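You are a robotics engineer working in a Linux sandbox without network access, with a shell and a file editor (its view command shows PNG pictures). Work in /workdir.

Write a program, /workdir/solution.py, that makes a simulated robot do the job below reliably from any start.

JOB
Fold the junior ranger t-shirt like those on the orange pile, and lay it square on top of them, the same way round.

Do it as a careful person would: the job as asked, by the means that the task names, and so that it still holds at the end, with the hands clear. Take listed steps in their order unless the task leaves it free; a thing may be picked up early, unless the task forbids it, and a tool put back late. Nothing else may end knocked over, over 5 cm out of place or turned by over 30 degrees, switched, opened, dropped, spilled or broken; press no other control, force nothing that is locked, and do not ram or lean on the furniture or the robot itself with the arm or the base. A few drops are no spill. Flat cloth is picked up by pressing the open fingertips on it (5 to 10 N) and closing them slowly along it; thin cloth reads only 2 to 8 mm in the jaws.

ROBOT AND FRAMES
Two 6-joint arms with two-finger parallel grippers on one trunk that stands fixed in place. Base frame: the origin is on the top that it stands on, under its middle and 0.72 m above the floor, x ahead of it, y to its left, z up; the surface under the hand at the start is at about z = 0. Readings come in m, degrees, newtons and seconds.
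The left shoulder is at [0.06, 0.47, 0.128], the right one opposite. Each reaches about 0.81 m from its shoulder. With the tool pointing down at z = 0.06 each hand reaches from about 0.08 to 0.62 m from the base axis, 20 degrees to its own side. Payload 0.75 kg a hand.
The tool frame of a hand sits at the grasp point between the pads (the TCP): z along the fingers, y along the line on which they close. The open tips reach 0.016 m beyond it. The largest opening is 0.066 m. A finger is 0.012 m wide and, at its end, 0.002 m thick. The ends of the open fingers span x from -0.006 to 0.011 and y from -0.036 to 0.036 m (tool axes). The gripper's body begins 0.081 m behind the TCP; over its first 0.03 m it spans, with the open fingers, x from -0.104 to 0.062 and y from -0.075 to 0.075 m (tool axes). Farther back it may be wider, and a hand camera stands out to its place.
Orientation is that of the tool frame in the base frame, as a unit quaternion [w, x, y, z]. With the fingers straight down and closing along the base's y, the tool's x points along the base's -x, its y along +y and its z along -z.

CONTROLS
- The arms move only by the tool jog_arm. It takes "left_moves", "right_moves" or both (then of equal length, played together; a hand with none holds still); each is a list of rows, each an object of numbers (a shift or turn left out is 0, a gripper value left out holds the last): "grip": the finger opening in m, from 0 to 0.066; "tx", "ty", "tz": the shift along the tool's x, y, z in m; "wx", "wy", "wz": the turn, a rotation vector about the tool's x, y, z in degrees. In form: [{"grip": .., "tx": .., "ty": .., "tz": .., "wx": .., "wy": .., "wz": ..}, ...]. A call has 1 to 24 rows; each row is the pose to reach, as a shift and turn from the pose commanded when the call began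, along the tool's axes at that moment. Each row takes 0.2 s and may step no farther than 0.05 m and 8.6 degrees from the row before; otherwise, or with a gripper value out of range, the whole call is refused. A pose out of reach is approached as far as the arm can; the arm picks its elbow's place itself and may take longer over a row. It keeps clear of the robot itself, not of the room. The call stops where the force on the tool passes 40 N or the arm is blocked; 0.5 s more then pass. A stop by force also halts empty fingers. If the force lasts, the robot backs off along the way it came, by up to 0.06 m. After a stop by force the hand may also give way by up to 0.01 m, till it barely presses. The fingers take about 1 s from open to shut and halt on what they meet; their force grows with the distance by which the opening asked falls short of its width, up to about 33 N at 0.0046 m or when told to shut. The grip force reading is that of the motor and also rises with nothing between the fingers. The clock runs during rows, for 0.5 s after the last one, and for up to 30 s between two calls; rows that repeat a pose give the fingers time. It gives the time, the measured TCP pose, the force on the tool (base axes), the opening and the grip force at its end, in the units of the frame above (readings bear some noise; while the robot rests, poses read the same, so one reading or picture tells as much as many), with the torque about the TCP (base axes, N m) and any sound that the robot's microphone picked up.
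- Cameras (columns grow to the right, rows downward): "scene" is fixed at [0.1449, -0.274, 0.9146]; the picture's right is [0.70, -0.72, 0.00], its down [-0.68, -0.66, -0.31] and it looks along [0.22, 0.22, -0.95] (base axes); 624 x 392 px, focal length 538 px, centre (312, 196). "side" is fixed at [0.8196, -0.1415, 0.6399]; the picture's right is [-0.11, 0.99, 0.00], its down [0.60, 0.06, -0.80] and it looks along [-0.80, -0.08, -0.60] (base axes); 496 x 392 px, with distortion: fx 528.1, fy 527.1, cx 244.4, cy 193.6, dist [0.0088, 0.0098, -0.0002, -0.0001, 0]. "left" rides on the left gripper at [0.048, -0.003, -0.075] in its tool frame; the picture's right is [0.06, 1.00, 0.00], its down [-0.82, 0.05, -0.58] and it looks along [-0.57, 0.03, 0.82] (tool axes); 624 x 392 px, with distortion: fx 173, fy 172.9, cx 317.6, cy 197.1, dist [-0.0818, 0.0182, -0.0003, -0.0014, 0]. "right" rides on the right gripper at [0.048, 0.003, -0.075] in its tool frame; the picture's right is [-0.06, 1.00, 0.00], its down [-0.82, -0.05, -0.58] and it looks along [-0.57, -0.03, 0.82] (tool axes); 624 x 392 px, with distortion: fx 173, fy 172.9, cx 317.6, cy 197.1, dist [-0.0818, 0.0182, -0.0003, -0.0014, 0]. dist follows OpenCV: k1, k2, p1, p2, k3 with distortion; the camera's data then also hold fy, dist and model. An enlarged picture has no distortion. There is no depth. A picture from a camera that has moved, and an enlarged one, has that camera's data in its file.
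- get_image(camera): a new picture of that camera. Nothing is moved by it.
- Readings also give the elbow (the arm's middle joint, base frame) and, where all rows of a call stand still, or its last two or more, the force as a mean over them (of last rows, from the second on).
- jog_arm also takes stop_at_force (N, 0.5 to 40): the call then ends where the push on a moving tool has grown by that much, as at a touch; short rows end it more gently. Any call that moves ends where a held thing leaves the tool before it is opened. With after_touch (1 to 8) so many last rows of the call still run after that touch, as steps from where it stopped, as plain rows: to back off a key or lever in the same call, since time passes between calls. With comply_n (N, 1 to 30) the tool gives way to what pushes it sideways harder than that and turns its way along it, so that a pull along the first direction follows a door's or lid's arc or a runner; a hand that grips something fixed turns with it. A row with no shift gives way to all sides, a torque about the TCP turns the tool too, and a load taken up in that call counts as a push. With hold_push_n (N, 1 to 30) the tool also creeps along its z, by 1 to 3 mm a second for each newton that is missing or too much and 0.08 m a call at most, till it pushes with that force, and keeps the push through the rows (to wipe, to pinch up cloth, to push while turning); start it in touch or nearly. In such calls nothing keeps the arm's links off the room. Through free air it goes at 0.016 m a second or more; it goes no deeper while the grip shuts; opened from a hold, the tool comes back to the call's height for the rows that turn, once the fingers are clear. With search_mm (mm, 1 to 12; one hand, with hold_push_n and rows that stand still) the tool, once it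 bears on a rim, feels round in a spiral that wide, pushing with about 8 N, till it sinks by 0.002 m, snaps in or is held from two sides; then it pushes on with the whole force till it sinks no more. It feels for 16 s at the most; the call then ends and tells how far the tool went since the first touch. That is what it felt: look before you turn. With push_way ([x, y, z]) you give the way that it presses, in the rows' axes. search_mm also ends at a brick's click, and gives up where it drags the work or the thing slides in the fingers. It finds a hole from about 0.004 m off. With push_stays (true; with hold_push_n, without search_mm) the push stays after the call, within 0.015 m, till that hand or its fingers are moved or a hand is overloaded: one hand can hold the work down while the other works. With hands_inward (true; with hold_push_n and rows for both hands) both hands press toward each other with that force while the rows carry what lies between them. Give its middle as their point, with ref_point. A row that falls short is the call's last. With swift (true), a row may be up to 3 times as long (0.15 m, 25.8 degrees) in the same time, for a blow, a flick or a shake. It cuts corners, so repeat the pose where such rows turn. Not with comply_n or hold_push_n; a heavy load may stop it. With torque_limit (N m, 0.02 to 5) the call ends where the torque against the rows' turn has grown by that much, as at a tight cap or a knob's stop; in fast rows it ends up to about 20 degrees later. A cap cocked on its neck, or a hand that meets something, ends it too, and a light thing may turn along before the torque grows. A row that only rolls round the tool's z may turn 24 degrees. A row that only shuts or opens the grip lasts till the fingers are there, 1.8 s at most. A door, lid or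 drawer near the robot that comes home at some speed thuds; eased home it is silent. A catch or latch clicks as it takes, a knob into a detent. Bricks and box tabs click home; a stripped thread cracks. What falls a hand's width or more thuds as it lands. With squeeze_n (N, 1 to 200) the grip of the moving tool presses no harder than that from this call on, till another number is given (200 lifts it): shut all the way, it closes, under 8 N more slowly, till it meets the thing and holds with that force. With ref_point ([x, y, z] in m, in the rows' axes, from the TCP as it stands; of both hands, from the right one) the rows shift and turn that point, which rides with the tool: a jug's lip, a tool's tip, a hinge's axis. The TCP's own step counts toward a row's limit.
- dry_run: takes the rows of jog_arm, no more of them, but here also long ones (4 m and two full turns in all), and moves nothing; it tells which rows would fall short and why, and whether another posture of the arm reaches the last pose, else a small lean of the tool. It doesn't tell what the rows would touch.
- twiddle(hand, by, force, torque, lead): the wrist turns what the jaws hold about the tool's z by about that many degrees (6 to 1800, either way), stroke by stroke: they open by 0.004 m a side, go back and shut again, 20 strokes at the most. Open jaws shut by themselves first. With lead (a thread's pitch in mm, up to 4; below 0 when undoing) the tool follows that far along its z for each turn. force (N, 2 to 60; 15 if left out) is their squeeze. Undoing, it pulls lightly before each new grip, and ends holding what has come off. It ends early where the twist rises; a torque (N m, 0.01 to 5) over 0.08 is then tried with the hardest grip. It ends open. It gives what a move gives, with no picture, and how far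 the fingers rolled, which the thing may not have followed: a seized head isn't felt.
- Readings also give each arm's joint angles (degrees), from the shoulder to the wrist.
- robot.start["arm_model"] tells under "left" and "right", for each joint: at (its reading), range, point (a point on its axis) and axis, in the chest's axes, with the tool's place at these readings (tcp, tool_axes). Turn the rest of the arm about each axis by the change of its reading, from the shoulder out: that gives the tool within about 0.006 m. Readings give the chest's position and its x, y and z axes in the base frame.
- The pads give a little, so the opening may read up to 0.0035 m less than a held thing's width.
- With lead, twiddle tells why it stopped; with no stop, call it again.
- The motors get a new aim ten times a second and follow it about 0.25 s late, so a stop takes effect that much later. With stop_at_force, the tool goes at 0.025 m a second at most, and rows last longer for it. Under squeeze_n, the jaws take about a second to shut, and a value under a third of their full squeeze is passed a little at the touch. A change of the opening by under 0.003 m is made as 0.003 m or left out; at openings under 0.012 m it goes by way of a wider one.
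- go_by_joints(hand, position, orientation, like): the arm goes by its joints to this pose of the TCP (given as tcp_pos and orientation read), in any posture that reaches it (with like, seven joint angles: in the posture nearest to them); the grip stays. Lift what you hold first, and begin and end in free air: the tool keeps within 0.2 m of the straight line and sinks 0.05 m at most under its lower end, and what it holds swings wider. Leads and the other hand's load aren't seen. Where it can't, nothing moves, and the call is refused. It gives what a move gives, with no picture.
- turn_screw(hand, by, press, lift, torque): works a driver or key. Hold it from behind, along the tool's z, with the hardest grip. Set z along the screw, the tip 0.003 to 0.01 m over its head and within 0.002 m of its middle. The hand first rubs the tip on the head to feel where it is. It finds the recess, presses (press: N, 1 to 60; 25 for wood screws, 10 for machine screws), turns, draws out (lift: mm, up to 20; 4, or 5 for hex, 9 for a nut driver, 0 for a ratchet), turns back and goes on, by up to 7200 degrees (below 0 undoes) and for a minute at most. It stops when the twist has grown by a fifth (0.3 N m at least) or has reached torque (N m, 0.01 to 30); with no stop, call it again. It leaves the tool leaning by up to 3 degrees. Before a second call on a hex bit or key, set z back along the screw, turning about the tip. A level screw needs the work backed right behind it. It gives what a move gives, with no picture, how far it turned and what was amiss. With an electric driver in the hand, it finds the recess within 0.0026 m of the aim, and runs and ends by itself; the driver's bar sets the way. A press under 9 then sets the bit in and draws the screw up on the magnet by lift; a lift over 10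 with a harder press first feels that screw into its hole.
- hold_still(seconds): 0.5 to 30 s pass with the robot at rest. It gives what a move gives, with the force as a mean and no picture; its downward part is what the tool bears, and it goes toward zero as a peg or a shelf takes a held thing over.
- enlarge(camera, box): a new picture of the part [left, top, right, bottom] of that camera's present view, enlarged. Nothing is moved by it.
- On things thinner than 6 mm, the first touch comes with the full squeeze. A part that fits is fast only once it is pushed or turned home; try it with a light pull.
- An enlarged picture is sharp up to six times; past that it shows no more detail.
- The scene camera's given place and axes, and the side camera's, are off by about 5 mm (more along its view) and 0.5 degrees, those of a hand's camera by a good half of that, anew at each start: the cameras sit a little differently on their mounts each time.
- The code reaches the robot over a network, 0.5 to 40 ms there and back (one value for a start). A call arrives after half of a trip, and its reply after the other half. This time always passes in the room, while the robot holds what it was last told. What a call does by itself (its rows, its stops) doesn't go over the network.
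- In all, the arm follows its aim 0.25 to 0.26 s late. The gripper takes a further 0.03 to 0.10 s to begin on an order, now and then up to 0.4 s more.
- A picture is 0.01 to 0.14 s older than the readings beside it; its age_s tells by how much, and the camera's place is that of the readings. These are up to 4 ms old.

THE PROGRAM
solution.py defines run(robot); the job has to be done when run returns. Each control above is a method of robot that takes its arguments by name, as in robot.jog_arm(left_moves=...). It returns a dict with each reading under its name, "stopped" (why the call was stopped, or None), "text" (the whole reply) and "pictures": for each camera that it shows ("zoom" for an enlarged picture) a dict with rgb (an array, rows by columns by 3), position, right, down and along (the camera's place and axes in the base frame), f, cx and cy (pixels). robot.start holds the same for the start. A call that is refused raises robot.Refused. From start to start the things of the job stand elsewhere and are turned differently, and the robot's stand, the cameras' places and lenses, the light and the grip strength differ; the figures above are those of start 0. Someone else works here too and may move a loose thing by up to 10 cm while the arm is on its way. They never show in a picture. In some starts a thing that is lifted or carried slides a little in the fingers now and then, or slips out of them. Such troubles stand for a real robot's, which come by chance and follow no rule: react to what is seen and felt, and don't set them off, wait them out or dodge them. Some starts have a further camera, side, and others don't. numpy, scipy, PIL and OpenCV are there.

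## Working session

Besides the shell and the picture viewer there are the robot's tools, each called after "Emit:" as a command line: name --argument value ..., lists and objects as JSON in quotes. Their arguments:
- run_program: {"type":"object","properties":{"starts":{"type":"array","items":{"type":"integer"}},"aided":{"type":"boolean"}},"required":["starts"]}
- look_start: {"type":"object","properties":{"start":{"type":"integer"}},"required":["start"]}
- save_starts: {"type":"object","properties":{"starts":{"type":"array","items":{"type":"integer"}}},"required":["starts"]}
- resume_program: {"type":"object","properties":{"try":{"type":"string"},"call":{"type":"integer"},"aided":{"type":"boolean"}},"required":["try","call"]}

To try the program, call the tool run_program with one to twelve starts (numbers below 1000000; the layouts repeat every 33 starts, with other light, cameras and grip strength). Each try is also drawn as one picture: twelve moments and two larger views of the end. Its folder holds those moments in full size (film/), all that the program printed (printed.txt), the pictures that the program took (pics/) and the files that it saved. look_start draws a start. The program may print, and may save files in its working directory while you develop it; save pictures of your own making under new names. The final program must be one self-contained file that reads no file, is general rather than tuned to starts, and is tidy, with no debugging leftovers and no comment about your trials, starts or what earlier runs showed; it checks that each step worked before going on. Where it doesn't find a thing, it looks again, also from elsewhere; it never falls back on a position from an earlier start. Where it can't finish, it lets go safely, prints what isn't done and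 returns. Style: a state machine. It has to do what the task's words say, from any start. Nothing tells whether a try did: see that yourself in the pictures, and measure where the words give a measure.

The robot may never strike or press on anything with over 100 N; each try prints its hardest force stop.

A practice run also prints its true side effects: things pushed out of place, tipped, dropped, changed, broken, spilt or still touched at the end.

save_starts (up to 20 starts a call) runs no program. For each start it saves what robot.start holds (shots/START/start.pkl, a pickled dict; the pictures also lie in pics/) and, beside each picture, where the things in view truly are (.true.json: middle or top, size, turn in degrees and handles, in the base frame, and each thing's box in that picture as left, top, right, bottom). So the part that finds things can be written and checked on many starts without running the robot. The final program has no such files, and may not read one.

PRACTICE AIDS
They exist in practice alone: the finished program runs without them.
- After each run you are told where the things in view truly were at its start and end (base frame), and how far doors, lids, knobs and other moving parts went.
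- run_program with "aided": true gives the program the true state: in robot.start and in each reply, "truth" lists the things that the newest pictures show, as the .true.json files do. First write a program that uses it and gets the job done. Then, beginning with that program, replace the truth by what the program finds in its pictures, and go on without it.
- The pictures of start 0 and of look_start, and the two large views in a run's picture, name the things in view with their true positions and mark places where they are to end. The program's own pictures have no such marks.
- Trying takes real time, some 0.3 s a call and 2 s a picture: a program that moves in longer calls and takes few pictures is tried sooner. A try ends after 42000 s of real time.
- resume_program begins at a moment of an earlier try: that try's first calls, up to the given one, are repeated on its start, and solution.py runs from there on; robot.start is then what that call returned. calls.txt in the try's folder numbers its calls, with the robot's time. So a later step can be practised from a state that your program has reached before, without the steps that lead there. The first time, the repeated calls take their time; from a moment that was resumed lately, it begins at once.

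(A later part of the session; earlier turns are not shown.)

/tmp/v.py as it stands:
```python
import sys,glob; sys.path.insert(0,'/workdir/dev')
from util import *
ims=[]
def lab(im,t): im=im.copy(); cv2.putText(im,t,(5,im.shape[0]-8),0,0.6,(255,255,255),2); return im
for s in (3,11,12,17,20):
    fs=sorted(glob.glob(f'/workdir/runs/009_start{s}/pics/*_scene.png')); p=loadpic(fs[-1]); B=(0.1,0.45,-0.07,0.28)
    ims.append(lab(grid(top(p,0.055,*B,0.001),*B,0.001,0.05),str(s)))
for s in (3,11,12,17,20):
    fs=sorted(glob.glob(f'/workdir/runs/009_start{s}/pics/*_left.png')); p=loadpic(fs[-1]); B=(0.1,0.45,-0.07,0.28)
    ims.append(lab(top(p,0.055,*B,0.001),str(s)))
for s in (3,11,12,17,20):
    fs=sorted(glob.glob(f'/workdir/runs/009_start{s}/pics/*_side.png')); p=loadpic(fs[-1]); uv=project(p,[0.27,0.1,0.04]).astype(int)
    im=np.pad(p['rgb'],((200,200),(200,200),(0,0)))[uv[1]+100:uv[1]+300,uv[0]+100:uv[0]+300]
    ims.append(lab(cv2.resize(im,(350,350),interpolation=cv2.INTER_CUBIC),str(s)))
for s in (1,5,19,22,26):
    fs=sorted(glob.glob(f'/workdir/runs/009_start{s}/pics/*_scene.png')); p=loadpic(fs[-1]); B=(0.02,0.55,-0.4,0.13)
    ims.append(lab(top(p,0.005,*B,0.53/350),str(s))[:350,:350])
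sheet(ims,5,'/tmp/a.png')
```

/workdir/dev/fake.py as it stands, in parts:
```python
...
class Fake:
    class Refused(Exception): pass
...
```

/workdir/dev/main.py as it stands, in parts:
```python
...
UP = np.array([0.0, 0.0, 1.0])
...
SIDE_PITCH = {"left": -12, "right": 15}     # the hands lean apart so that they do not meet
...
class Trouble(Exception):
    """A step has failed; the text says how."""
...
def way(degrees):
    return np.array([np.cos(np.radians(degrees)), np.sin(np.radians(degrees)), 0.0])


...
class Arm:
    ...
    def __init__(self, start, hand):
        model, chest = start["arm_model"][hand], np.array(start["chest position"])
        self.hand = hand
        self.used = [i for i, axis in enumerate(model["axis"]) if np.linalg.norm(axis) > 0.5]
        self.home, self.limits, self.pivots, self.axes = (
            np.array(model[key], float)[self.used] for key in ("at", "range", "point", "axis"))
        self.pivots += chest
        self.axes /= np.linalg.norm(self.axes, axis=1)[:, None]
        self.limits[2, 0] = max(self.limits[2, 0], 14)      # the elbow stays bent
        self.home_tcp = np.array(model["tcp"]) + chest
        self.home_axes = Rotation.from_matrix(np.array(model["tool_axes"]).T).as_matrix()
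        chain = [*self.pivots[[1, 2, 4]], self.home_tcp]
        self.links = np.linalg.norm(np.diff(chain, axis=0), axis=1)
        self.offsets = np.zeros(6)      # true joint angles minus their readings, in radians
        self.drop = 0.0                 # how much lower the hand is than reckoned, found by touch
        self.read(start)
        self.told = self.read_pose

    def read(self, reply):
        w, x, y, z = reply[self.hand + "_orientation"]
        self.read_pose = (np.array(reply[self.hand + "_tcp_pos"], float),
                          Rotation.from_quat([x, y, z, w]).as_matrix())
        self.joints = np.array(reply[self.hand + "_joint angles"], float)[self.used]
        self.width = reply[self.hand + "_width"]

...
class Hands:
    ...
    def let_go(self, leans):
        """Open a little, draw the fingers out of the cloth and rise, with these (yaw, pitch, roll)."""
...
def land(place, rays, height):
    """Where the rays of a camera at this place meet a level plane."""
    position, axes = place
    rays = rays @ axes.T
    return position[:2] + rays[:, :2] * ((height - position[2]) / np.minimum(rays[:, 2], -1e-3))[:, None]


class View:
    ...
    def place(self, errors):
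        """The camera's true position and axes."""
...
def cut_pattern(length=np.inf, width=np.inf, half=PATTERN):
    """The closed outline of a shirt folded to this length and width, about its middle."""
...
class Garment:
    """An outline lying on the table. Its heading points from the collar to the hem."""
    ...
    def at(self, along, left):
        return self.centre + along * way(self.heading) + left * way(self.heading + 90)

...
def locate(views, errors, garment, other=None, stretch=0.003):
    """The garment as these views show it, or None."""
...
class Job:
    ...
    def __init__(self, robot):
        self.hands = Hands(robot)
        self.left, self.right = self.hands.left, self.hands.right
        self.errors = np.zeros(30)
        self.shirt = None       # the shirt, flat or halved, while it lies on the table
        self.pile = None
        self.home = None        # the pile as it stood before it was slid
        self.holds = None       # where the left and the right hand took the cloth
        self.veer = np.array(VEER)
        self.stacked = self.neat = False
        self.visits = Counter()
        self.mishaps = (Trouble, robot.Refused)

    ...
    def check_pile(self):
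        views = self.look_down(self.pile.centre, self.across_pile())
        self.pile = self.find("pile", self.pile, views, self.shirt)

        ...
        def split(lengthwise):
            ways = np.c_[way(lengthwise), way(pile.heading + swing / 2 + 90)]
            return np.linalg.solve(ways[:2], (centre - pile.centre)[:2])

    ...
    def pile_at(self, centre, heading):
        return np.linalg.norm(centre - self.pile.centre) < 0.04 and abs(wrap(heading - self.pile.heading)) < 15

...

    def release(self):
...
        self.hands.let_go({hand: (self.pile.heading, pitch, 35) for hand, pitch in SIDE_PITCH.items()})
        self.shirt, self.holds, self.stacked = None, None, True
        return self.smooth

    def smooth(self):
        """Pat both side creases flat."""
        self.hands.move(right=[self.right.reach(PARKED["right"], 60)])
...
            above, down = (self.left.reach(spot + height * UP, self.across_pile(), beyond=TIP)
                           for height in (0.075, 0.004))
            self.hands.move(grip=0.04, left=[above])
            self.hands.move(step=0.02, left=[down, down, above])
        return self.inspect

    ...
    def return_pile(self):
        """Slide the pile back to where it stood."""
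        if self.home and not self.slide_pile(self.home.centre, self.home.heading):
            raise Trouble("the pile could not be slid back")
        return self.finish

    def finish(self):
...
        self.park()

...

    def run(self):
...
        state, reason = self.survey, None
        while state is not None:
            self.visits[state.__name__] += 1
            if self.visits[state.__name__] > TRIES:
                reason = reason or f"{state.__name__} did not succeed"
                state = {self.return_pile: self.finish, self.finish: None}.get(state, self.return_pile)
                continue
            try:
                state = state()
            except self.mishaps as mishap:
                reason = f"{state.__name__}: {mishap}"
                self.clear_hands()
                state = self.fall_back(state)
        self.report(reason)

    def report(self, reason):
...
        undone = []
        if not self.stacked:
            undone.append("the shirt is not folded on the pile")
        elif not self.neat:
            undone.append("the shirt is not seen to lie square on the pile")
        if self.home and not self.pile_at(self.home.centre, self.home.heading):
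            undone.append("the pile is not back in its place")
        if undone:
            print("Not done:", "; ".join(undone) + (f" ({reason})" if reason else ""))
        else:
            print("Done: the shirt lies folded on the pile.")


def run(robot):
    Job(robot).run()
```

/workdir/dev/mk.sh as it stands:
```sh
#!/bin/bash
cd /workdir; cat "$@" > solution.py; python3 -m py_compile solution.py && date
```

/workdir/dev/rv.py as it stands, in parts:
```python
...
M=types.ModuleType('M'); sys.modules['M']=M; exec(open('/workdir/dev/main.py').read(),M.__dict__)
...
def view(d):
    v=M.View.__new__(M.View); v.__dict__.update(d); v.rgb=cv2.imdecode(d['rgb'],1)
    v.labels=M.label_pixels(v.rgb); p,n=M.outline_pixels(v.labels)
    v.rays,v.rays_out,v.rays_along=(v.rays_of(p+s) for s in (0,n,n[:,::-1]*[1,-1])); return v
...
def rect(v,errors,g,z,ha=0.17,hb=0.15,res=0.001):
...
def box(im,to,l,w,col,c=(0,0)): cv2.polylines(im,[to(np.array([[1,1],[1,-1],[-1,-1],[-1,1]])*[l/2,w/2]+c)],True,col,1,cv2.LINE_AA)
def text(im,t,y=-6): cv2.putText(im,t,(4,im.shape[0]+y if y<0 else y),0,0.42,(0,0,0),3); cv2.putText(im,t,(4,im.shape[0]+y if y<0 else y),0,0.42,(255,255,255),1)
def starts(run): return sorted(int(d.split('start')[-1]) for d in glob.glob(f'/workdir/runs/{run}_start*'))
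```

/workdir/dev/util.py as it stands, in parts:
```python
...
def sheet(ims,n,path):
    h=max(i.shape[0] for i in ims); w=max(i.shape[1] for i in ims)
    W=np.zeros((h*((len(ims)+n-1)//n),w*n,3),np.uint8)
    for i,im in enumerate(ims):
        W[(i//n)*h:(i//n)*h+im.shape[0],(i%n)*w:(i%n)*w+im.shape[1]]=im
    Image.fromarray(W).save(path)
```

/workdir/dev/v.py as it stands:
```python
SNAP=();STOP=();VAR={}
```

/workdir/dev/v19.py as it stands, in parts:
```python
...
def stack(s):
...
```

View /tmp/a.png

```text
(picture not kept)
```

```bash
cd /workdir/dev && grep -n "SINK\|for along, side in" main.py && cat > /tmp/edit3.py <<'E'
s=open('main.py').read()
def rep(a,b):
    global s
    assert s.count(a)==1,(a,s.count(a))
    s=s.replace(a,b)
rep('''        for along, side in ((0.075, 1), (0.015, 1), (-0.05, 1), (-0.05, -1), (0.015, -1), (0.075, -1)):
            spot = self.pile.at(along, side * (self.pile.width / 2 - 0.023)) + self.pile.thickness * UP
''','''        for share, side in ((0.35, 1), (0.07, 1), (-0.23, 1), (-0.23, -1), (0.07, -1), (0.35, -1)):
            spot = self.pile.at(share * self.pile.length, side * 0.365 * self.pile.width) + self.pile.thickness * UP
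''')
rep('''    def release(self):
''','''    def release(self):
        """Let go of the side crease and draw the fingers out."""
''')
rep('''    def finish(self):
''','''    def finish(self):
        """Take the hands clear."""
''')
rep('''    def report(self, reason):
''','''    def report(self, reason):
        """Print what is not done, if anything."""
''')
rep('''    def run(self):
        state, reason = self.survey, None
''','''    def run(self):
        """Go from state to state. One that keeps failing is given up, and the pile is put back."""
        state, reason = self.survey, None
''')
open('main.py','w').write(s)
E
python3 /tmp/edit3.py; cat > fake2.py <<'E'
"""offline run of the failure paths: a stop, a refusal or a slip is injected in one state"""
import sys,types,os,io,contextlib
from fake import *
def one(a):
    state,kind,times=a; m=types.ModuleType('sol'); sys.modules['sol']=m; G=m.__dict__; exec(open('/workdir/solution.py').read(),G)
    d=f'/tmp/fake/{state}{kind}{times}'; os.makedirs(d,exist_ok=True); os.chdir(d); open('log.txt','w'); f=Fake(4,G); jog=f.jog_arm; left=[times]; get=f.get_image
    def bad(**k):
        if G['_S']['state']==state and left[0]>0 and kind!='blind' and 'Trouble' not in str(sys.exc_info()[0]) and 'Refused' not in str(sys.exc_info()[0]):
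            left[0]-=1
            if kind=='refuse': raise f.Refused('no')
            r=jog(**k)
            if kind=='stop': r['stopped']='force'
            if kind=='slip': r['left_width']=0.0
            return r
        return jog(**k)
    def blind(camera):
        r=get(camera)
        if kind=='blind' and G['_S']['state']==state and left[0]>0: left[0]-=1; r['pictures'][camera]['rgb']=np.full((392,624,3),160,np.uint8)
        return r
    f.jog_arm=bad; f.get_image=blind; o=io.StringIO()
    with contextlib.redirect_stdout(o): G['run'](f)
    L=[l[6:] for l in open('log.txt').read().split('\n') if l.startswith('STATE')]
    return f'{a}: {" ".join(x[:6] for x in L)}\n     '+o.getvalue().strip().split('\n')[-1]+f'  lowest {min(t[2][2] for t in f.trace):.3f}'
if __name__=='__main__':
    from multiprocessing import Pool
    cv2.setNumThreads(1)
    A=[(s,'stop',1) for s in 'survey measure_pile take_middle halve fetch_pile take_side lift lay release smooth inspect return_pile finish'.split()]+[('halve','slip',1),('lift','slip',1),('survey','refuse',99),('take_side','refuse',99),('return_pile','refuse',99),('finish','refuse',99)]+[(s,'blind',n) for s in 'survey measure_pile take_middle halve fetch_pile take_side check_lay inspect return_pile'.split() for n in (1,999)]
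    with Pool(4) as P: print('\n'.join(P.map(one,A,1)))
E
./mk.sh dev/main.py dev/ids.py dev/v.py dev/h.py; time python3 fake2.py
```

```text
35:SINK = 0.006                # how much thinner a pile feels than it is
796:        count = round((self.left.point(TIP)[2] + SINK) / FOLDED)
939:        for along, side in ((0.075, 1), (0.015, 1), (-0.05, 1), (-0.05, -1), (0.015, -1), (0.075, -1)):
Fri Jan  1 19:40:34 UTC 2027
('survey', 'stop', 1): survey survey measur take_m halve fetch_ take_s lift lay check_ releas smooth inspec return finish
     Done: the shirt lies folded on the pile.  lowest 0.019
('measure_pile', 'stop', 1): survey measur measur take_m halve fetch_ take_s lift lay check_ releas smooth inspec return finish
     Done: the shirt lies folded on the pile.  lowest 0.019
('take_middle', 'stop', 1): survey measur take_m survey measur take_m halve fetch_ take_s lift lay check_ releas smooth inspec return finish
     Done: the shirt lies folded on the pile.  lowest 0.019
('halve', 'stop', 1): survey measur take_m halve survey survey survey return finish
     Not done: the shirt is not folded on the pile (halve: force)  lowest 0.019
('fetch_pile', 'stop', 1): survey measur take_m halve fetch_ fetch_ take_s lift lay check_ releas smooth inspec return finish
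     Done: the shirt lies folded on the pile.  lowest 0.019
('take_side', 'stop', 1): survey measur take_m halve fetch_ take_s take_s lift lay check_ releas smooth inspec return finish
     Done: the shirt lies folded on the pile.  lowest 0.019
('lift', 'stop', 1): survey measur take_m halve fetch_ take_s lift take_s lift lay check_ releas smooth inspec return finish
     Done: the shirt lies folded on the pile.  lowest 0.019
('lay', 'stop', 1): survey measur take_m halve fetch_ take_s lift lay take_s take_s take_s return finish
     Not done: the shirt is not folded on the pile (take_side: the halved shirt was not found)  lowest 0.019
('release', 'stop', 1): survey measur take_m halve fetch_ take_s lift lay check_ releas smooth inspec return finish
     Not done: the shirt is not folded on the pile (release: force)  lowest 0.019
('smooth', 'stop', 1): survey measur take_m halve fetch_ take_s lift lay check_ releas smooth inspec return finish
     Done: the shirt lies folded on the pile.  lowest 0.019
('inspect', 'stop', 1): survey measur take_m halve fetch_ take_s lift lay check_ releas smooth inspec inspec return finish
     Done: the shirt lies folded on the pile.  lowest 0.019
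('return_pile', 'stop', 1): survey measur take_m halve fetch_ take_s lift lay check_ releas smooth inspec return finish
     Done: the shirt lies folded on the pile.  lowest 0.019
('finish', 'stop', 1): survey measur take_m halve fetch_ take_s lift lay check_ releas smooth inspec return finish finish
     Done: the shirt lies folded on the pile.  lowest 0.019
('halve', 'slip', 1): survey measur take_m halve survey survey survey return finish
     Not done: the shirt is not folded on the pile (halve: the shirt slipped out of the fingers)  lowest 0.019
('lift', 'slip', 1): survey measur take_m halve fetch_ take_s lift take_s lift lay check_ releas smooth inspec return finish
     Done: the shirt lies folded on the pile.  lowest 0.019
('survey', 'refuse', 99): survey survey survey survey return finish
     Not done: the shirt is not folded on the pile (survey: no)  lowest 0.204
('take_side', 'refuse', 99): survey measur take_m halve fetch_ take_s take_s take_s take_s return finish
     Not done: the shirt is not folded on the pile (take_side: no)  lowest 0.019
('return_pile', 'refuse', 99): survey measur take_m halve fetch_ take_s lift lay check_ releas smooth inspec return return return return finish
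     Not done: the pile is not back in its place (return_pile: no)  lowest 0.019
('finish', 'refuse', 99): survey measur take_m halve fetch_ take_s lift lay check_ releas smooth inspec return finish finish finish finish
     Done: the shirt lies folded on the pile.  lowest 0.019
('survey', 'blind', 1): survey survey measur take_m halve fetch_ take_s lift lay check_ releas smooth inspec return finish
     Done: the shirt lies folded on the pile.  lowest 0.019
('survey', 'blind', 999): survey survey survey survey return finish
     Not done: the shirt is not folded on the pile (survey: the flat shirt was not found)  lowest 0.212
('measure_pile', 'blind', 1): survey measur take_m halve fetch_ take_s lift lay check_ releas smooth inspec return finish
     Done: the shirt lies folded on the pile.  lowest 0.019
('measure_pile', 'blind', 999): survey measur measur measur measur return finish
     Not done: the shirt is not folded on the pile (measure_pile: the pile was not found)  lowest 0.090
('take_middle', 'blind', 1): survey measur take_m halve fetch_ take_s lift lay check_ releas smooth inspec return finish
     Done: the shirt lies folded on the pile.  lowest 0.019
('take_middle', 'blind', 999): survey measur take_m survey measur take_m survey measur take_m survey measur take_m return finish
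     Not done: the shirt is not folded on the pile (survey did not succeed)  lowest 0.058
('halve', 'blind', 1): survey measur take_m halve fetch_ take_s lift lay check_ releas smooth inspec return finish
     Done: the shirt lies folded on the pile.  lowest 0.019
('halve', 'blind', 999): survey measur take_m halve survey survey survey return finish
     Not done: the shirt is not folded on the pile (halve: the halved shirt was not found)  lowest 0.019
('fetch_pile', 'blind', 1): survey measur take_m halve fetch_ take_s lift lay check_ releas smooth inspec return finish
     Done: the shirt lies folded on the pile.  lowest 0.019
('fetch_pile', 'blind', 999): survey measur take_m halve fetch_ fetch_ fetch_ fetch_ return finish
     Not done: the shirt is not folded on the pile (fetch_pile: the pile was not found)  lowest 0.019
('take_side', 'blind', 1): survey measur take_m halve fetch_ take_s lift lay check_ releas smooth inspec return finish
     Done: the shirt lies folded on the pile.  lowest 0.019
('take_side', 'blind', 999): survey measur take_m halve fetch_ take_s take_s take_s take_s return finish
     Not done: the shirt is not folded on the pile (take_side: the pile was not found)  lowest 0.019
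('check_lay', 'blind', 1): survey measur take_m halve fetch_ take_s lift lay check_ releas smooth inspec return finish
     Done: the shirt lies folded on the pile.  lowest 0.019
('check_lay', 'blind', 999): survey measur take_m halve fetch_ take_s lift lay check_ releas smooth inspec return finish
     Done: the shirt lies folded on the pile.  lowest 0.019
('inspect', 'blind', 1): survey measur take_m halve fetch_ take_s lift lay check_ releas smooth inspec return finish
     Done: the shirt lies folded on the pile.  lowest 0.019
('inspect', 'blind', 999): survey measur take_m halve fetch_ take_s lift lay check_ releas smooth inspec inspec inspec inspec return finish
     Not done: the shirt is not seen to lie square on the pile (inspect: the pile was not found)  lowest 0.019
('return_pile', 'blind', 1): survey measur take_m halve fetch_ take_s lift lay check_ releas smooth inspec return finish
     Done: the shirt lies folded on the pile.  lowest 0.019
('return_pile', 'blind', 999): survey measur take_m halve fetch_ take_s lift lay check_ releas smooth inspec return return return return finish
     Done: the shirt lies folded on the pile.  lowest 0.019
real	4m11.351s
user	8m8.321s
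sys	0m8.793s
```

```bash
cd /workdir/dev && cat > /tmp/edit4.py <<'E'
s=open('main.py').read()
def rep(a,b):
    global s
    assert s.count(a)==1,(a,s.count(a))
    s=s.replace(a,b)
rep('''        self.hands.let_go({hand: (self.pile.heading, pitch, 35) for hand, pitch in SIDE_PITCH.items()})
        self.shirt, self.holds, self.stacked = None, None, True
''','''        self.shirt, self.holds, self.stacked = None, None, True
        self.hands.let_go({hand: (self.pile.heading, pitch, 35) for hand, pitch in SIDE_PITCH.items()})
''')
rep('''        self.home = None        # the pile as it stood before it was slid
''','''        self.home = None        # where the pile belongs, while it is away from there
''')
rep('''            raise Trouble("the pile could not be slid back")
''','''            raise Trouble("the pile could not be slid back")
        self.home = None
''')
rep('''        if self.home and not self.pile_at(self.home.centre, self.home.heading):
            undone''','''        if self.home:
            undone''')
rep('''        """Slide the pile back to where it stood."""
''','''        """Slide the pile back to where it stood."""
        if self.home and self.visits["return_pile"] > 1:
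            self.check_pile()
''')
open('main.py','w').write(s)
E
python3 /tmp/edit4.py && sed -i "s/^    A=\[.*/    A=[('release','stop',1),('return_pile','blind',999),('return_pile','blind',10),('lay','slip',1)]/" fake2.py && ./mk.sh dev/main.py dev/ids.py dev/v.py dev/h.py && python3 fake2.py && ./mk.sh dev/main.py && awk 'length>120{print FNR": "length}' ../solution.py; wc -l ../solution.py
```

```text
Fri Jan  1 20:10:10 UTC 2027
('release', 'stop', 1): survey measur take_m halve fetch_ take_s lift lay check_ releas smooth inspec return finish
     Done: the shirt lies folded on the pile.  lowest 0.019
('return_pile', 'blind', 999): survey measur take_m halve fetch_ take_s lift lay check_ releas smooth inspec return return return return finish
     Not done: the pile is not back in its place (return_pile: the pile was not found)  lowest 0.019
('return_pile', 'blind', 10): survey measur take_m halve fetch_ take_s lift lay check_ releas smooth inspec return return finish
     Done: the shirt lies folded on the pile.  lowest 0.019
('lay', 'slip', 1): survey measur take_m halve fetch_ take_s lift lay take_s take_s take_s return finish
     Not done: the shirt is not folded on the pile (take_side: the halved shirt was not found)  lowest 0.019
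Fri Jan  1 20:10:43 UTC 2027
1009 ../solution.py
```

Emit:
run_program --starts '[111,112,113,114,115,116,117,118,119,120,121,122]'

```text
start 111: the program ran to its end; ended at 211 s after 138 calls; force stops 0; side effects: none; picture: runs/021_start111/film.png
truly, at the start (base frame, m): orange t-shirt middle [0.264, -0.101, 0.002], its own corners (two of the hem, then the upper outer ends) [[0.525, -0.216, 0.002], [0.456, 0.11, 0.002], [0.099, 0.122, 0.003], [0.204, -0.372, 0.003]], the middle of its top edge [0.066, -0.143, 0.002], 100% lying open; folded orange t-shirt middle [0.335, 0.38, 0.031], turned 92.0 degrees; folded orange t-shirt middle [0.336, 0.377, 0.01], turned 89.0 degrees
truly, at the end (base frame, m): orange t-shirt middle [0.337, 0.375, 0.052], its own corners (two of the hem, then the upper outer ends) [[0.242, 0.351, 0.043], [0.235, 0.396, 0.043], [0.315, 0.32, 0.043], [0.313, 0.422, 0.051]], the middle of its top edge [0.225, 0.38, 0.048], 27% lying open; folded orange t-shirt middle [0.33, 0.374, 0.031], turned 89.0 degrees; folded orange t-shirt middle [0.323, 0.375, 0.01], turned 89.0 degrees
Done: the shirt lies folded on the pile.

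start 112: the program ran to its end; ended at 212 s after 140 calls; force stops 0; side effects: none; picture: runs/021_start112/film.png
truly, at the start (base frame, m): orange t-shirt middle [0.264, -0.101, 0.002], its own corners (two of the hem, then the upper outer ends) [[0.525, -0.216, 0.002], [0.456, 0.11, 0.002], [0.099, 0.122, 0.003], [0.204, -0.372, 0.003]], the middle of its top edge [0.066, -0.143, 0.002], 100% lying open; folded orange t-shirt middle [0.358, 0.368, 0.031], turned 93.0 degrees; folded orange t-shirt middle [0.358, 0.363, 0.01], turned 90.0 degrees
truly, at the end (base frame, m): orange t-shirt middle [0.359, 0.368, 0.052], its own corners (two of the hem, then the upper outer ends) [[0.266, 0.345, 0.043], [0.26, 0.379, 0.043], [0.331, 0.31, 0.043], [0.338, 0.416, 0.051]], the middle of its top edge [0.247, 0.363, 0.045], 28% lying open; folded orange t-shirt middle [0.353, 0.367, 0.031], turned 91.0 degrees; folded orange t-shirt middle [0.344, 0.364, 0.01], turned 91.0 degrees
Done: the shirt lies folded on the pile.

start 113: the program ran to its end; ended at 175 s after 110 calls; force stops 0; side effects: none; picture: runs/021_start113/film.png
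truly, at the start (base frame, m): orange t-shirt middle [0.264, -0.101, 0.002], its own corners (two of the hem, then the upper outer ends) [[0.525, -0.216, 0.002], [0.456, 0.11, 0.002], [0.099, 0.122, 0.003], [0.204, -0.372, 0.003]], the middle of its top edge [0.066, -0.143, 0.002], 100% lying open; folded orange t-shirt middle [0.271, 0.258, 0.031], turned 80.0 degrees; folded orange t-shirt middle [0.273, 0.259, 0.01], turned 78.0 degrees
truly, at the end (base frame, m): orange t-shirt middle [0.279, 0.243, 0.052], its own corners (two of the hem, then the upper outer ends) [[0.181, 0.245, 0.043], [0.194, 0.268, 0.043], [0.25, 0.188, 0.043], [0.265, 0.299, 0.051]], the middle of its top edge [0.165, 0.267, 0.05], 28% lying open; folded orange t-shirt middle [0.272, 0.246, 0.031], turned 77.0 degrees; folded orange t-shirt middle [0.273, 0.253, 0.01], turned 76.0 degrees
Done: the shirt lies folded on the pile.

start 114: the program ran to its end; ended at 163 s after 106 calls; force stops 0; side effects: none; picture: runs/021_start114/film.png
truly, at the start (base frame, m): orange t-shirt middle [0.264, -0.101, 0.002], its own corners (two of the hem, then the upper outer ends) [[0.525, -0.216, 0.002], [0.456, 0.11, 0.002], [0.099, 0.122, 0.003], [0.204, -0.372, 0.003]], the middle of its top edge [0.066, -0.143, 0.002], 100% lying open; folded orange t-shirt middle [0.29, 0.304, 0.031], turned 71.0 degrees; folded orange t-shirt middle [0.292, 0.298, 0.01], turned 69.0 degrees
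truly, at the end (base frame, m): orange t-shirt middle [0.287, 0.292, 0.052], its own corners (two of the hem, then the upper outer ends) [[0.193, 0.311, 0.043], [0.197, 0.344, 0.043], [0.246, 0.246, 0.043], [0.289, 0.346, 0.051]], the middle of its top edge [0.18, 0.331, 0.049], 28% lying open; folded orange t-shirt middle [0.284, 0.29, 0.031], turned 69.0 degrees; folded orange t-shirt middle [0.286, 0.29, 0.01], turned 68.0 degrees
Done: the shirt lies folded on the pile.

start 115: the program ran to its end; ended at 211 s after 137 calls; force stops 0; side effects: none; picture: runs/021_start115/film.png
truly, at the start (base frame, m): orange t-shirt middle [0.264, -0.101, 0.002], its own corners (two of the hem, then the upper outer ends) [[0.525, -0.216, 0.002], [0.456, 0.11, 0.002], [0.099, 0.122, 0.003], [0.204, -0.372, 0.003]], the middle of its top edge [0.066, -0.143, 0.002], 100% lying open; folded orange t-shirt middle [0.338, 0.371, 0.031], turned 71.0 degrees; folded orange t-shirt middle [0.34, 0.365, 0.01], turned 68.0 degrees
truly, at the end (base frame, m): orange t-shirt middle [0.339, 0.371, 0.052], its own corners (two of the hem, then the upper outer ends) [[0.242, 0.381, 0.043], [0.259, 0.408, 0.043], [0.292, 0.33, 0.043], [0.34, 0.421, 0.051]], the middle of its top edge [0.231, 0.406, 0.044], 28% lying open; folded orange t-shirt middle [0.328, 0.372, 0.031], turned 69.0 degrees; folded orange t-shirt middle [0.324, 0.373, 0.01], turned 68.0 degrees
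Done: the shirt lies folded on the pile.

start 116: the program ran to its end; ended at 198 s after 129 calls; force stops 0; side effects: none; picture: runs/021_start116/film.png
truly, at the start (base frame, m): orange t-shirt middle [0.264, -0.101, 0.002], its own corners (two of the hem, then the upper outer ends) [[0.525, -0.216, 0.002], [0.456, 0.11, 0.002], [0.099, 0.122, 0.003], [0.204, -0.372, 0.003]], the middle of its top edge [0.066, -0.143, 0.002], 100% lying open; folded orange t-shirt middle [0.286, 0.334, 0.031], turned 99.0 degrees; folded orange t-shirt middle [0.287, 0.325, 0.01], turned 97.0 degrees
truly, at the end (base frame, m): orange t-shirt middle [0.281, 0.334, 0.052], its own corners (two of the hem, then the upper outer ends) [[0.189, 0.3, 0.043], [0.194, 0.326, 0.043], [0.27, 0.281, 0.043], [0.25, 0.379, 0.051]], the middle of its top edge [0.167, 0.311, 0.051], 28% lying open; folded orange t-shirt middle [0.276, 0.33, 0.031], turned 98.0 degrees; folded orange t-shirt middle [0.268, 0.323, 0.01], turned 97.0 degrees
Done: the shirt lies folded on the pile.

start 117: the program ran to its end; ended at 214 s after 137 calls; force stops 0; side effects: none; picture: runs/021_start117/film.png
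truly, at the start (base frame, m): orange t-shirt middle [0.264, -0.101, 0.002], its own corners (two of the hem, then the upper outer ends) [[0.525, -0.216, 0.002], [0.456, 0.11, 0.002], [0.099, 0.122, 0.003], [0.204, -0.372, 0.003]], the middle of its top edge [0.066, -0.143, 0.002], 100% lying open; folded orange t-shirt middle [0.371, 0.34, 0.031], turned 95.0 degrees; folded orange t-shirt middle [0.371, 0.334, 0.01], turned 92.0 degrees
truly, at the end (base frame, m): orange t-shirt middle [0.372, 0.331, 0.053], its own corners (two of the hem, then the upper outer ends) [[0.286, 0.32, 0.043], [0.273, 0.352, 0.043], [0.352, 0.276, 0.043], [0.349, 0.377, 0.056]], the middle of its top edge [0.257, 0.323, 0.043], 28% lying open; folded orange t-shirt middle [0.368, 0.333, 0.031], turned 93.0 degrees; folded orange t-shirt middle [0.358, 0.33, 0.01], turned 92.0 degrees
Done: the shirt lies folded on the pile.

start 118: the program ran to its end; ended at 212 s after 134 calls; force stops 0; side effects: none; picture: runs/021_start118/film.png
truly, at the start (base frame, m): orange t-shirt middle [0.264, -0.101, 0.002], its own corners (two of the hem, then the upper outer ends) [[0.525, -0.216, 0.002], [0.456, 0.11, 0.002], [0.099, 0.122, 0.003], [0.204, -0.372, 0.003]], the middle of its top edge [0.066, -0.143, 0.002], 100% lying open; folded orange t-shirt middle [0.343, 0.284, 0.031], turned 111.0 degrees; folded orange t-shirt middle [0.346, 0.28, 0.01], turned 108.0 degrees
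truly, at the end (base frame, m): orange t-shirt middle [0.343, 0.286, 0.053], its own corners (two of the hem, then the upper outer ends) [[0.269, 0.246, 0.043], [0.271, 0.276, 0.045], [0.333, 0.227, 0.043], [0.29, 0.316, 0.053]], the middle of its top edge [0.229, 0.254, 0.043], 29% lying open; folded orange t-shirt middle [0.339, 0.282, 0.031], turned 107.0 degrees; folded orange t-shirt middle [0.331, 0.28, 0.01], turned 108.0 degrees
Done: the shirt lies folded on the pile.

start 119: the program ran to its end; ended at 208 s after 133 calls; force stops 0; side effects: none; picture: runs/021_start119/film.png
truly, at the start (base frame, m): orange t-shirt middle [0.264, -0.101, 0.002], its own corners (two of the hem, then the upper outer ends) [[0.525, -0.216, 0.002], [0.456, 0.11, 0.002], [0.099, 0.122, 0.003], [0.204, -0.372, 0.003]], the middle of its top edge [0.066, -0.143, 0.002], 100% lying open; folded orange t-shirt middle [0.306, 0.282, 0.031], turned 105.0 degrees; folded orange t-shirt middle [0.307, 0.273, 0.01], turned 103.0 degrees
truly, at the end (base frame, m): orange t-shirt middle [0.318, 0.28, 0.055], its own corners (two of the hem, then the upper outer ends) [[0.227, 0.244, 0.043], [0.223, 0.268, 0.043], [0.328, 0.236, 0.043], [0.289, 0.323, 0.052]], the middle of its top edge [0.212, 0.259, 0.05], 25% lying open; folded orange t-shirt middle [0.31, 0.277, 0.031], turned 103.0 degrees; folded orange t-shirt middle [0.302, 0.271, 0.01], turned 102.0 degrees
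Done: the shirt lies folded on the pile.

start 120: the program ran to its end; ended at 232 s after 146 calls; force stops 0; side effects: none; picture: runs/021_start120/film.png
truly, at the start (base frame, m): orange t-shirt middle [0.264, -0.101, 0.002], its own corners (two of the hem, then the upper outer ends) [[0.525, -0.216, 0.002], [0.456, 0.11, 0.002], [0.099, 0.122, 0.003], [0.204, -0.372, 0.003]], the middle of its top edge [0.066, -0.143, 0.002], 100% lying open; folded orange t-shirt middle [0.38, 0.366, 0.031], turned 96.0 degrees; folded orange t-shirt middle [0.38, 0.359, 0.01], turned 94.0 degrees
truly, at the end (base frame, m): orange t-shirt middle [0.38, 0.362, 0.053], its own corners (two of the hem, then the upper outer ends) [[0.301, 0.354, 0.043], [0.3, 0.371, 0.043], [0.371, 0.308, 0.043], [0.339, 0.402, 0.053]], the middle of its top edge [0.263, 0.358, 0.042], 28% lying open; folded orange t-shirt middle [0.377, 0.358, 0.031], turned 94.0 degrees; folded orange t-shirt middle [0.367, 0.357, 0.01], turned 93.0 degrees
Done: the shirt lies folded on the pile.

start 121: the program ran to its end; ended at 203 s after 135 calls; force stops 0; side effects: none; picture: runs/021_start121/film.png
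truly, at the start (base frame, m): orange t-shirt middle [0.264, -0.101, 0.002], its own corners (two of the hem, then the upper outer ends) [[0.525, -0.216, 0.002], [0.456, 0.11, 0.002], [0.099, 0.122, 0.003], [0.204, -0.372, 0.003]], the middle of its top edge [0.066, -0.143, 0.002], 100% lying open; folded orange t-shirt middle [0.318, 0.295, 0.031], turned 104.0 degrees; folded orange t-shirt middle [0.319, 0.286, 0.01], turned 101.0 degrees
truly, at the end (base frame, m): orange t-shirt middle [0.319, 0.288, 0.053], its own corners (two of the hem, then the upper outer ends) [[0.225, 0.235, 0.043], [0.23, 0.273, 0.043], [0.325, 0.24, 0.043], [0.272, 0.297, 0.051]], the middle of its top edge [0.207, 0.27, 0.052], 28% lying open; folded orange t-shirt middle [0.312, 0.287, 0.031], turned 101.0 degrees; folded orange t-shirt middle [0.304, 0.279, 0.01], turned 100.0 degrees
Done: the shirt lies folded on the pile.

start 122: the program ran to its end; ended at 196 s after 129 calls; force stops 0; side effects: none; picture: runs/021_start122/film.png
truly, at the start (base frame, m): orange t-shirt middle [0.264, -0.101, 0.002], its own corners (two of the hem, then the upper outer ends) [[0.525, -0.216, 0.002], [0.456, 0.11, 0.002], [0.099, 0.122, 0.003], [0.204, -0.372, 0.003]], the middle of its top edge [0.066, -0.143, 0.002], 100% lying open; folded orange t-shirt middle [0.291, 0.358, 0.031], turned 81.0 degrees; folded orange t-shirt middle [0.292, 0.36, 0.01], turned 79.0 degrees
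truly, at the end (base frame, m): orange t-shirt middle [0.288, 0.346, 0.052], its own corners (two of the hem, then the upper outer ends) [[0.196, 0.35, 0.043], [0.202, 0.386, 0.043], [0.247, 0.294, 0.043], [0.281, 0.397, 0.051]], the middle of its top edge [0.177, 0.369, 0.042], 28% lying open; folded orange t-shirt middle [0.287, 0.346, 0.031], turned 78.0 degrees; folded orange t-shirt middle [0.282, 0.354, 0.01], turned 78.0 degrees
Done: the shirt lies folded on the pile.
```

```bash
cd /workdir/dev && ls ../runs/021_start119/pics | tr '\n' ' ' && cat $(ls ../runs/021_start119/pics/*_left.json | tail -1) && cat > end2.py <<'E'
"""last look down of each try, rectified, with the outline's size; needs only the pictures that every run leaves"""
import sys,glob,json
from rv import *
run=sys.argv[1]; ims=[]
def load(p):
    j=json.load(open(p[:-4]+'.json')); j=j.get('camera',j) if isinstance(j.get('camera'),dict) else j
    rgb=cv2.cvtColor(cv2.imread(p),cv2.COLOR_BGR2RGB)
    return view(dict(camera='scene',position=np.array(j['position']),axes=np.stack([j['right'],j['down'],j['along']],1),
        lens=np.array([[j['f'],0,j['cx']-.5],[0,j.get('fy',j['f']),j['cy']-.5],[0,0,1]]),distortion=np.array(j.get('dist',np.zeros(5)),float),rgb=cv2.imencode('.png',rgb)[1]))
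for s in list(map(int,sys.argv[2:])) or starts(run):
    v=load(sorted(glob.glob(f'/workdir/runs/{run}_start{s}/pics/*_left.png'))[-1]); e=np.zeros(30)
    g=M.locate([v],e,M.Garment(M.cut_pattern(.222,.18),.063),None,0.1)
    P=M.land(v.place(e),v.rays,0.056)-g.centre[:2]; P=P[np.linalg.norm(P,axis=1)<0.2]@np.c_[M.way(g.heading),M.way(g.heading+90)][:2]
    lo,hi=P.min(0),P.max(0); im,to=rect(v,e,g,0.056,0.15,0.14,0.0006); box(im,to,.229,.189,(0,255,255),(lo+hi)/2)
    o=f'{s} {(hi-lo)[0]*1000:.0f} x {(hi-lo)[1]*1000:.0f}'; print(o); text(im,o,14); ims.append(im)
sheet(ims,4,'/tmp/a.png')
E
python3 end2.py 021
```

```text
000_left.json 000_left.png 000_right.json 000_right.png 000_scene.json 000_scene.png 000_side.json 000_side.png 002_scene.json 002_scene.png 004_left.json 004_left.png 005_right.json 005_right.png 008_left.json 008_left.png 009_right.json 009_right.png 012_scene.json 012_scene.png 013_left.json 013_left.png 024_left.json 024_left.png 026_left.json 026_left.png 028_left.json 028_left.png 029_right.json 029_right.png 030_scene.json 030_scene.png 047_scene.json 047_scene.png 048_left.json 048_left.png 049_right.json 049_right.png 051_left.json 051_left.png 060_left.json 060_left.png 073_left.json 073_left.png 082_left.json 082_left.png 084_scene.json 084_scene.png 086_left.json 086_left.png 090_left.json 090_left.png 091_right.json 091_right.png 092_scene.json 092_scene.png 108_scene.json 108_scene.png 128_left.json 128_left.png 131_left.json 131_left.png 140_left.json 140_left.png 149_left.json 149_left.png 158_left.json 158_left.png {"position": [0.2939, 0.3034, 0.4084], "right": [0.9237, 0.3831, 0.0003], "down": [0.3199, -0.7717, 0.5497], "along": [0.2108, -0.5076, -0.8354], "f": 173.0, "cx": 317.6, "cy": 197.1, "fy": 172.9, "dist": [-0.0818, 0.0182,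 -0.0003, -0.0014, 0], "model": "radial", "age_s": 0.033}111 230 x 192
112 229 x 192
113 233 x 193
114 229 x 189
115 227 x 190
116 228 x 191
117 200 x 226
118 236 x 190
119 221 x 190
120 229 x 188
121 223 x 195
122 227 x 191
```

View /tmp/a.png

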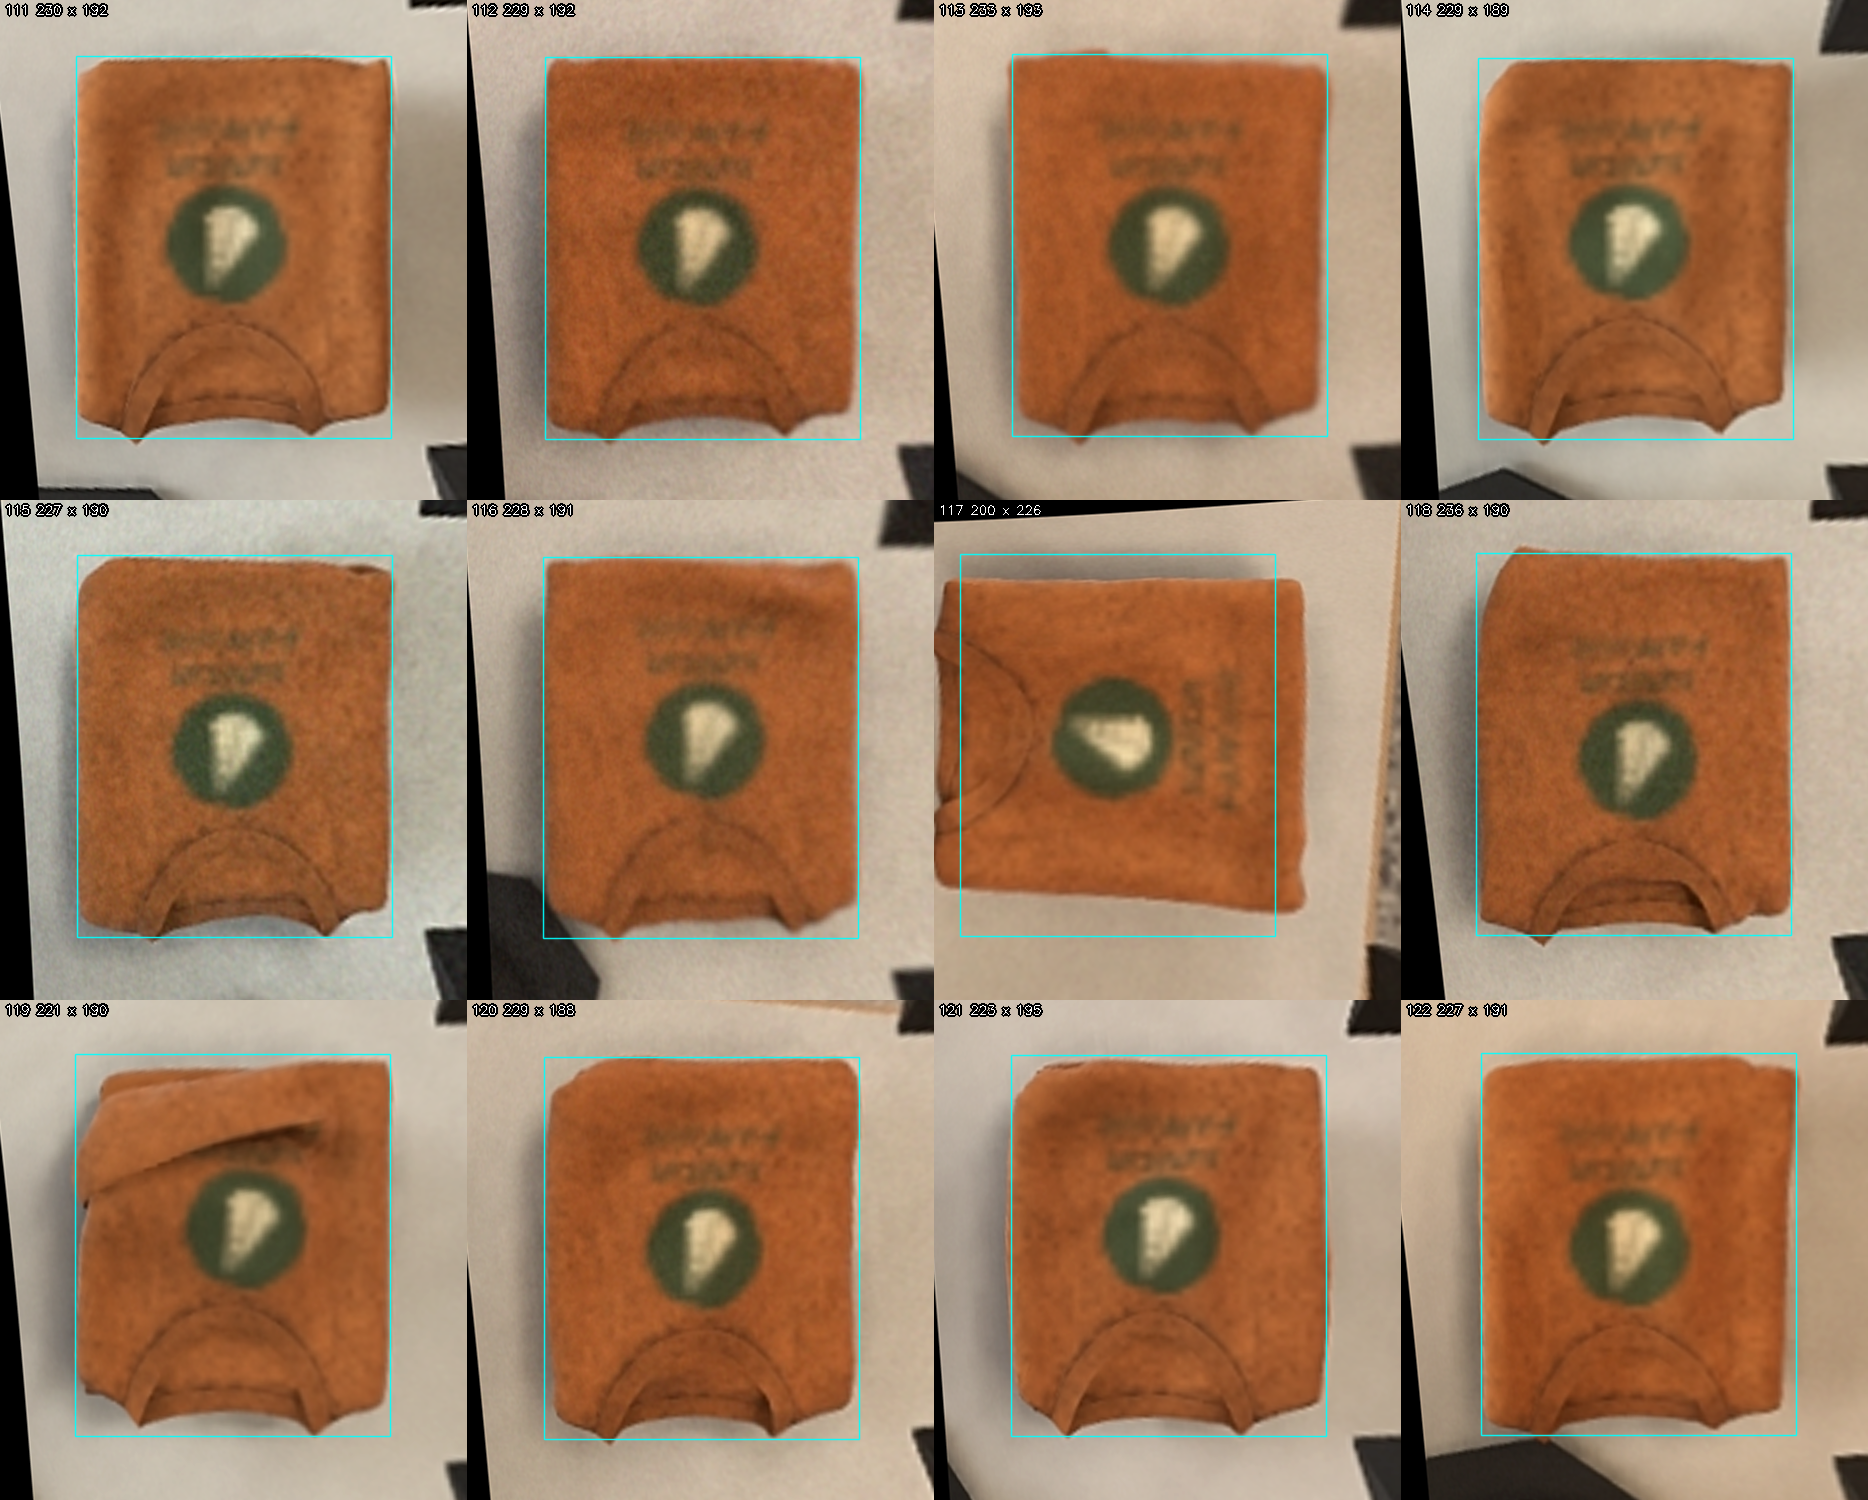

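```bash
cd /workdir/dev && cat > w17.py <<'E'
import sys,glob,json
from rv import *
exec(open('end2.py').read().split("run=sys.argv[1]; ims=[]")[1].split("for s in list")[0])
run=sys.argv[1]; ims=[]
for s in list(map(int,sys.argv[2:])) or starts(run):
    S=sorted(glob.glob(f'/workdir/runs/{run}_start{s}/pics/*_scene.png')); e=np.zeros(30)
    v=load(S[-1]); g=M.Garment(M.cut_pattern(.222,.18),.042,M.WORK_SPOT,12.)
    a,to=rect(v,e,g,0.058,0.17,0.17,0.001); text(a,str(s))
    v=load(S[-3]); g=M.Garment(M.cut_pattern(.222,.18),.042,M.CREASE_SPOT-.115*M.way(88),88.)
    b,to=rect(v,e,g,0.01,0.17,0.25,0.0014); b=np.pad(b,((0,340-b.shape[0]),(0,0),(0,0)))
    ims.append(np.hstack([a,b]))
sheet(ims,3,'/tmp/a.png')
E
python3 w17.py 021
```

```text
(no output)
```

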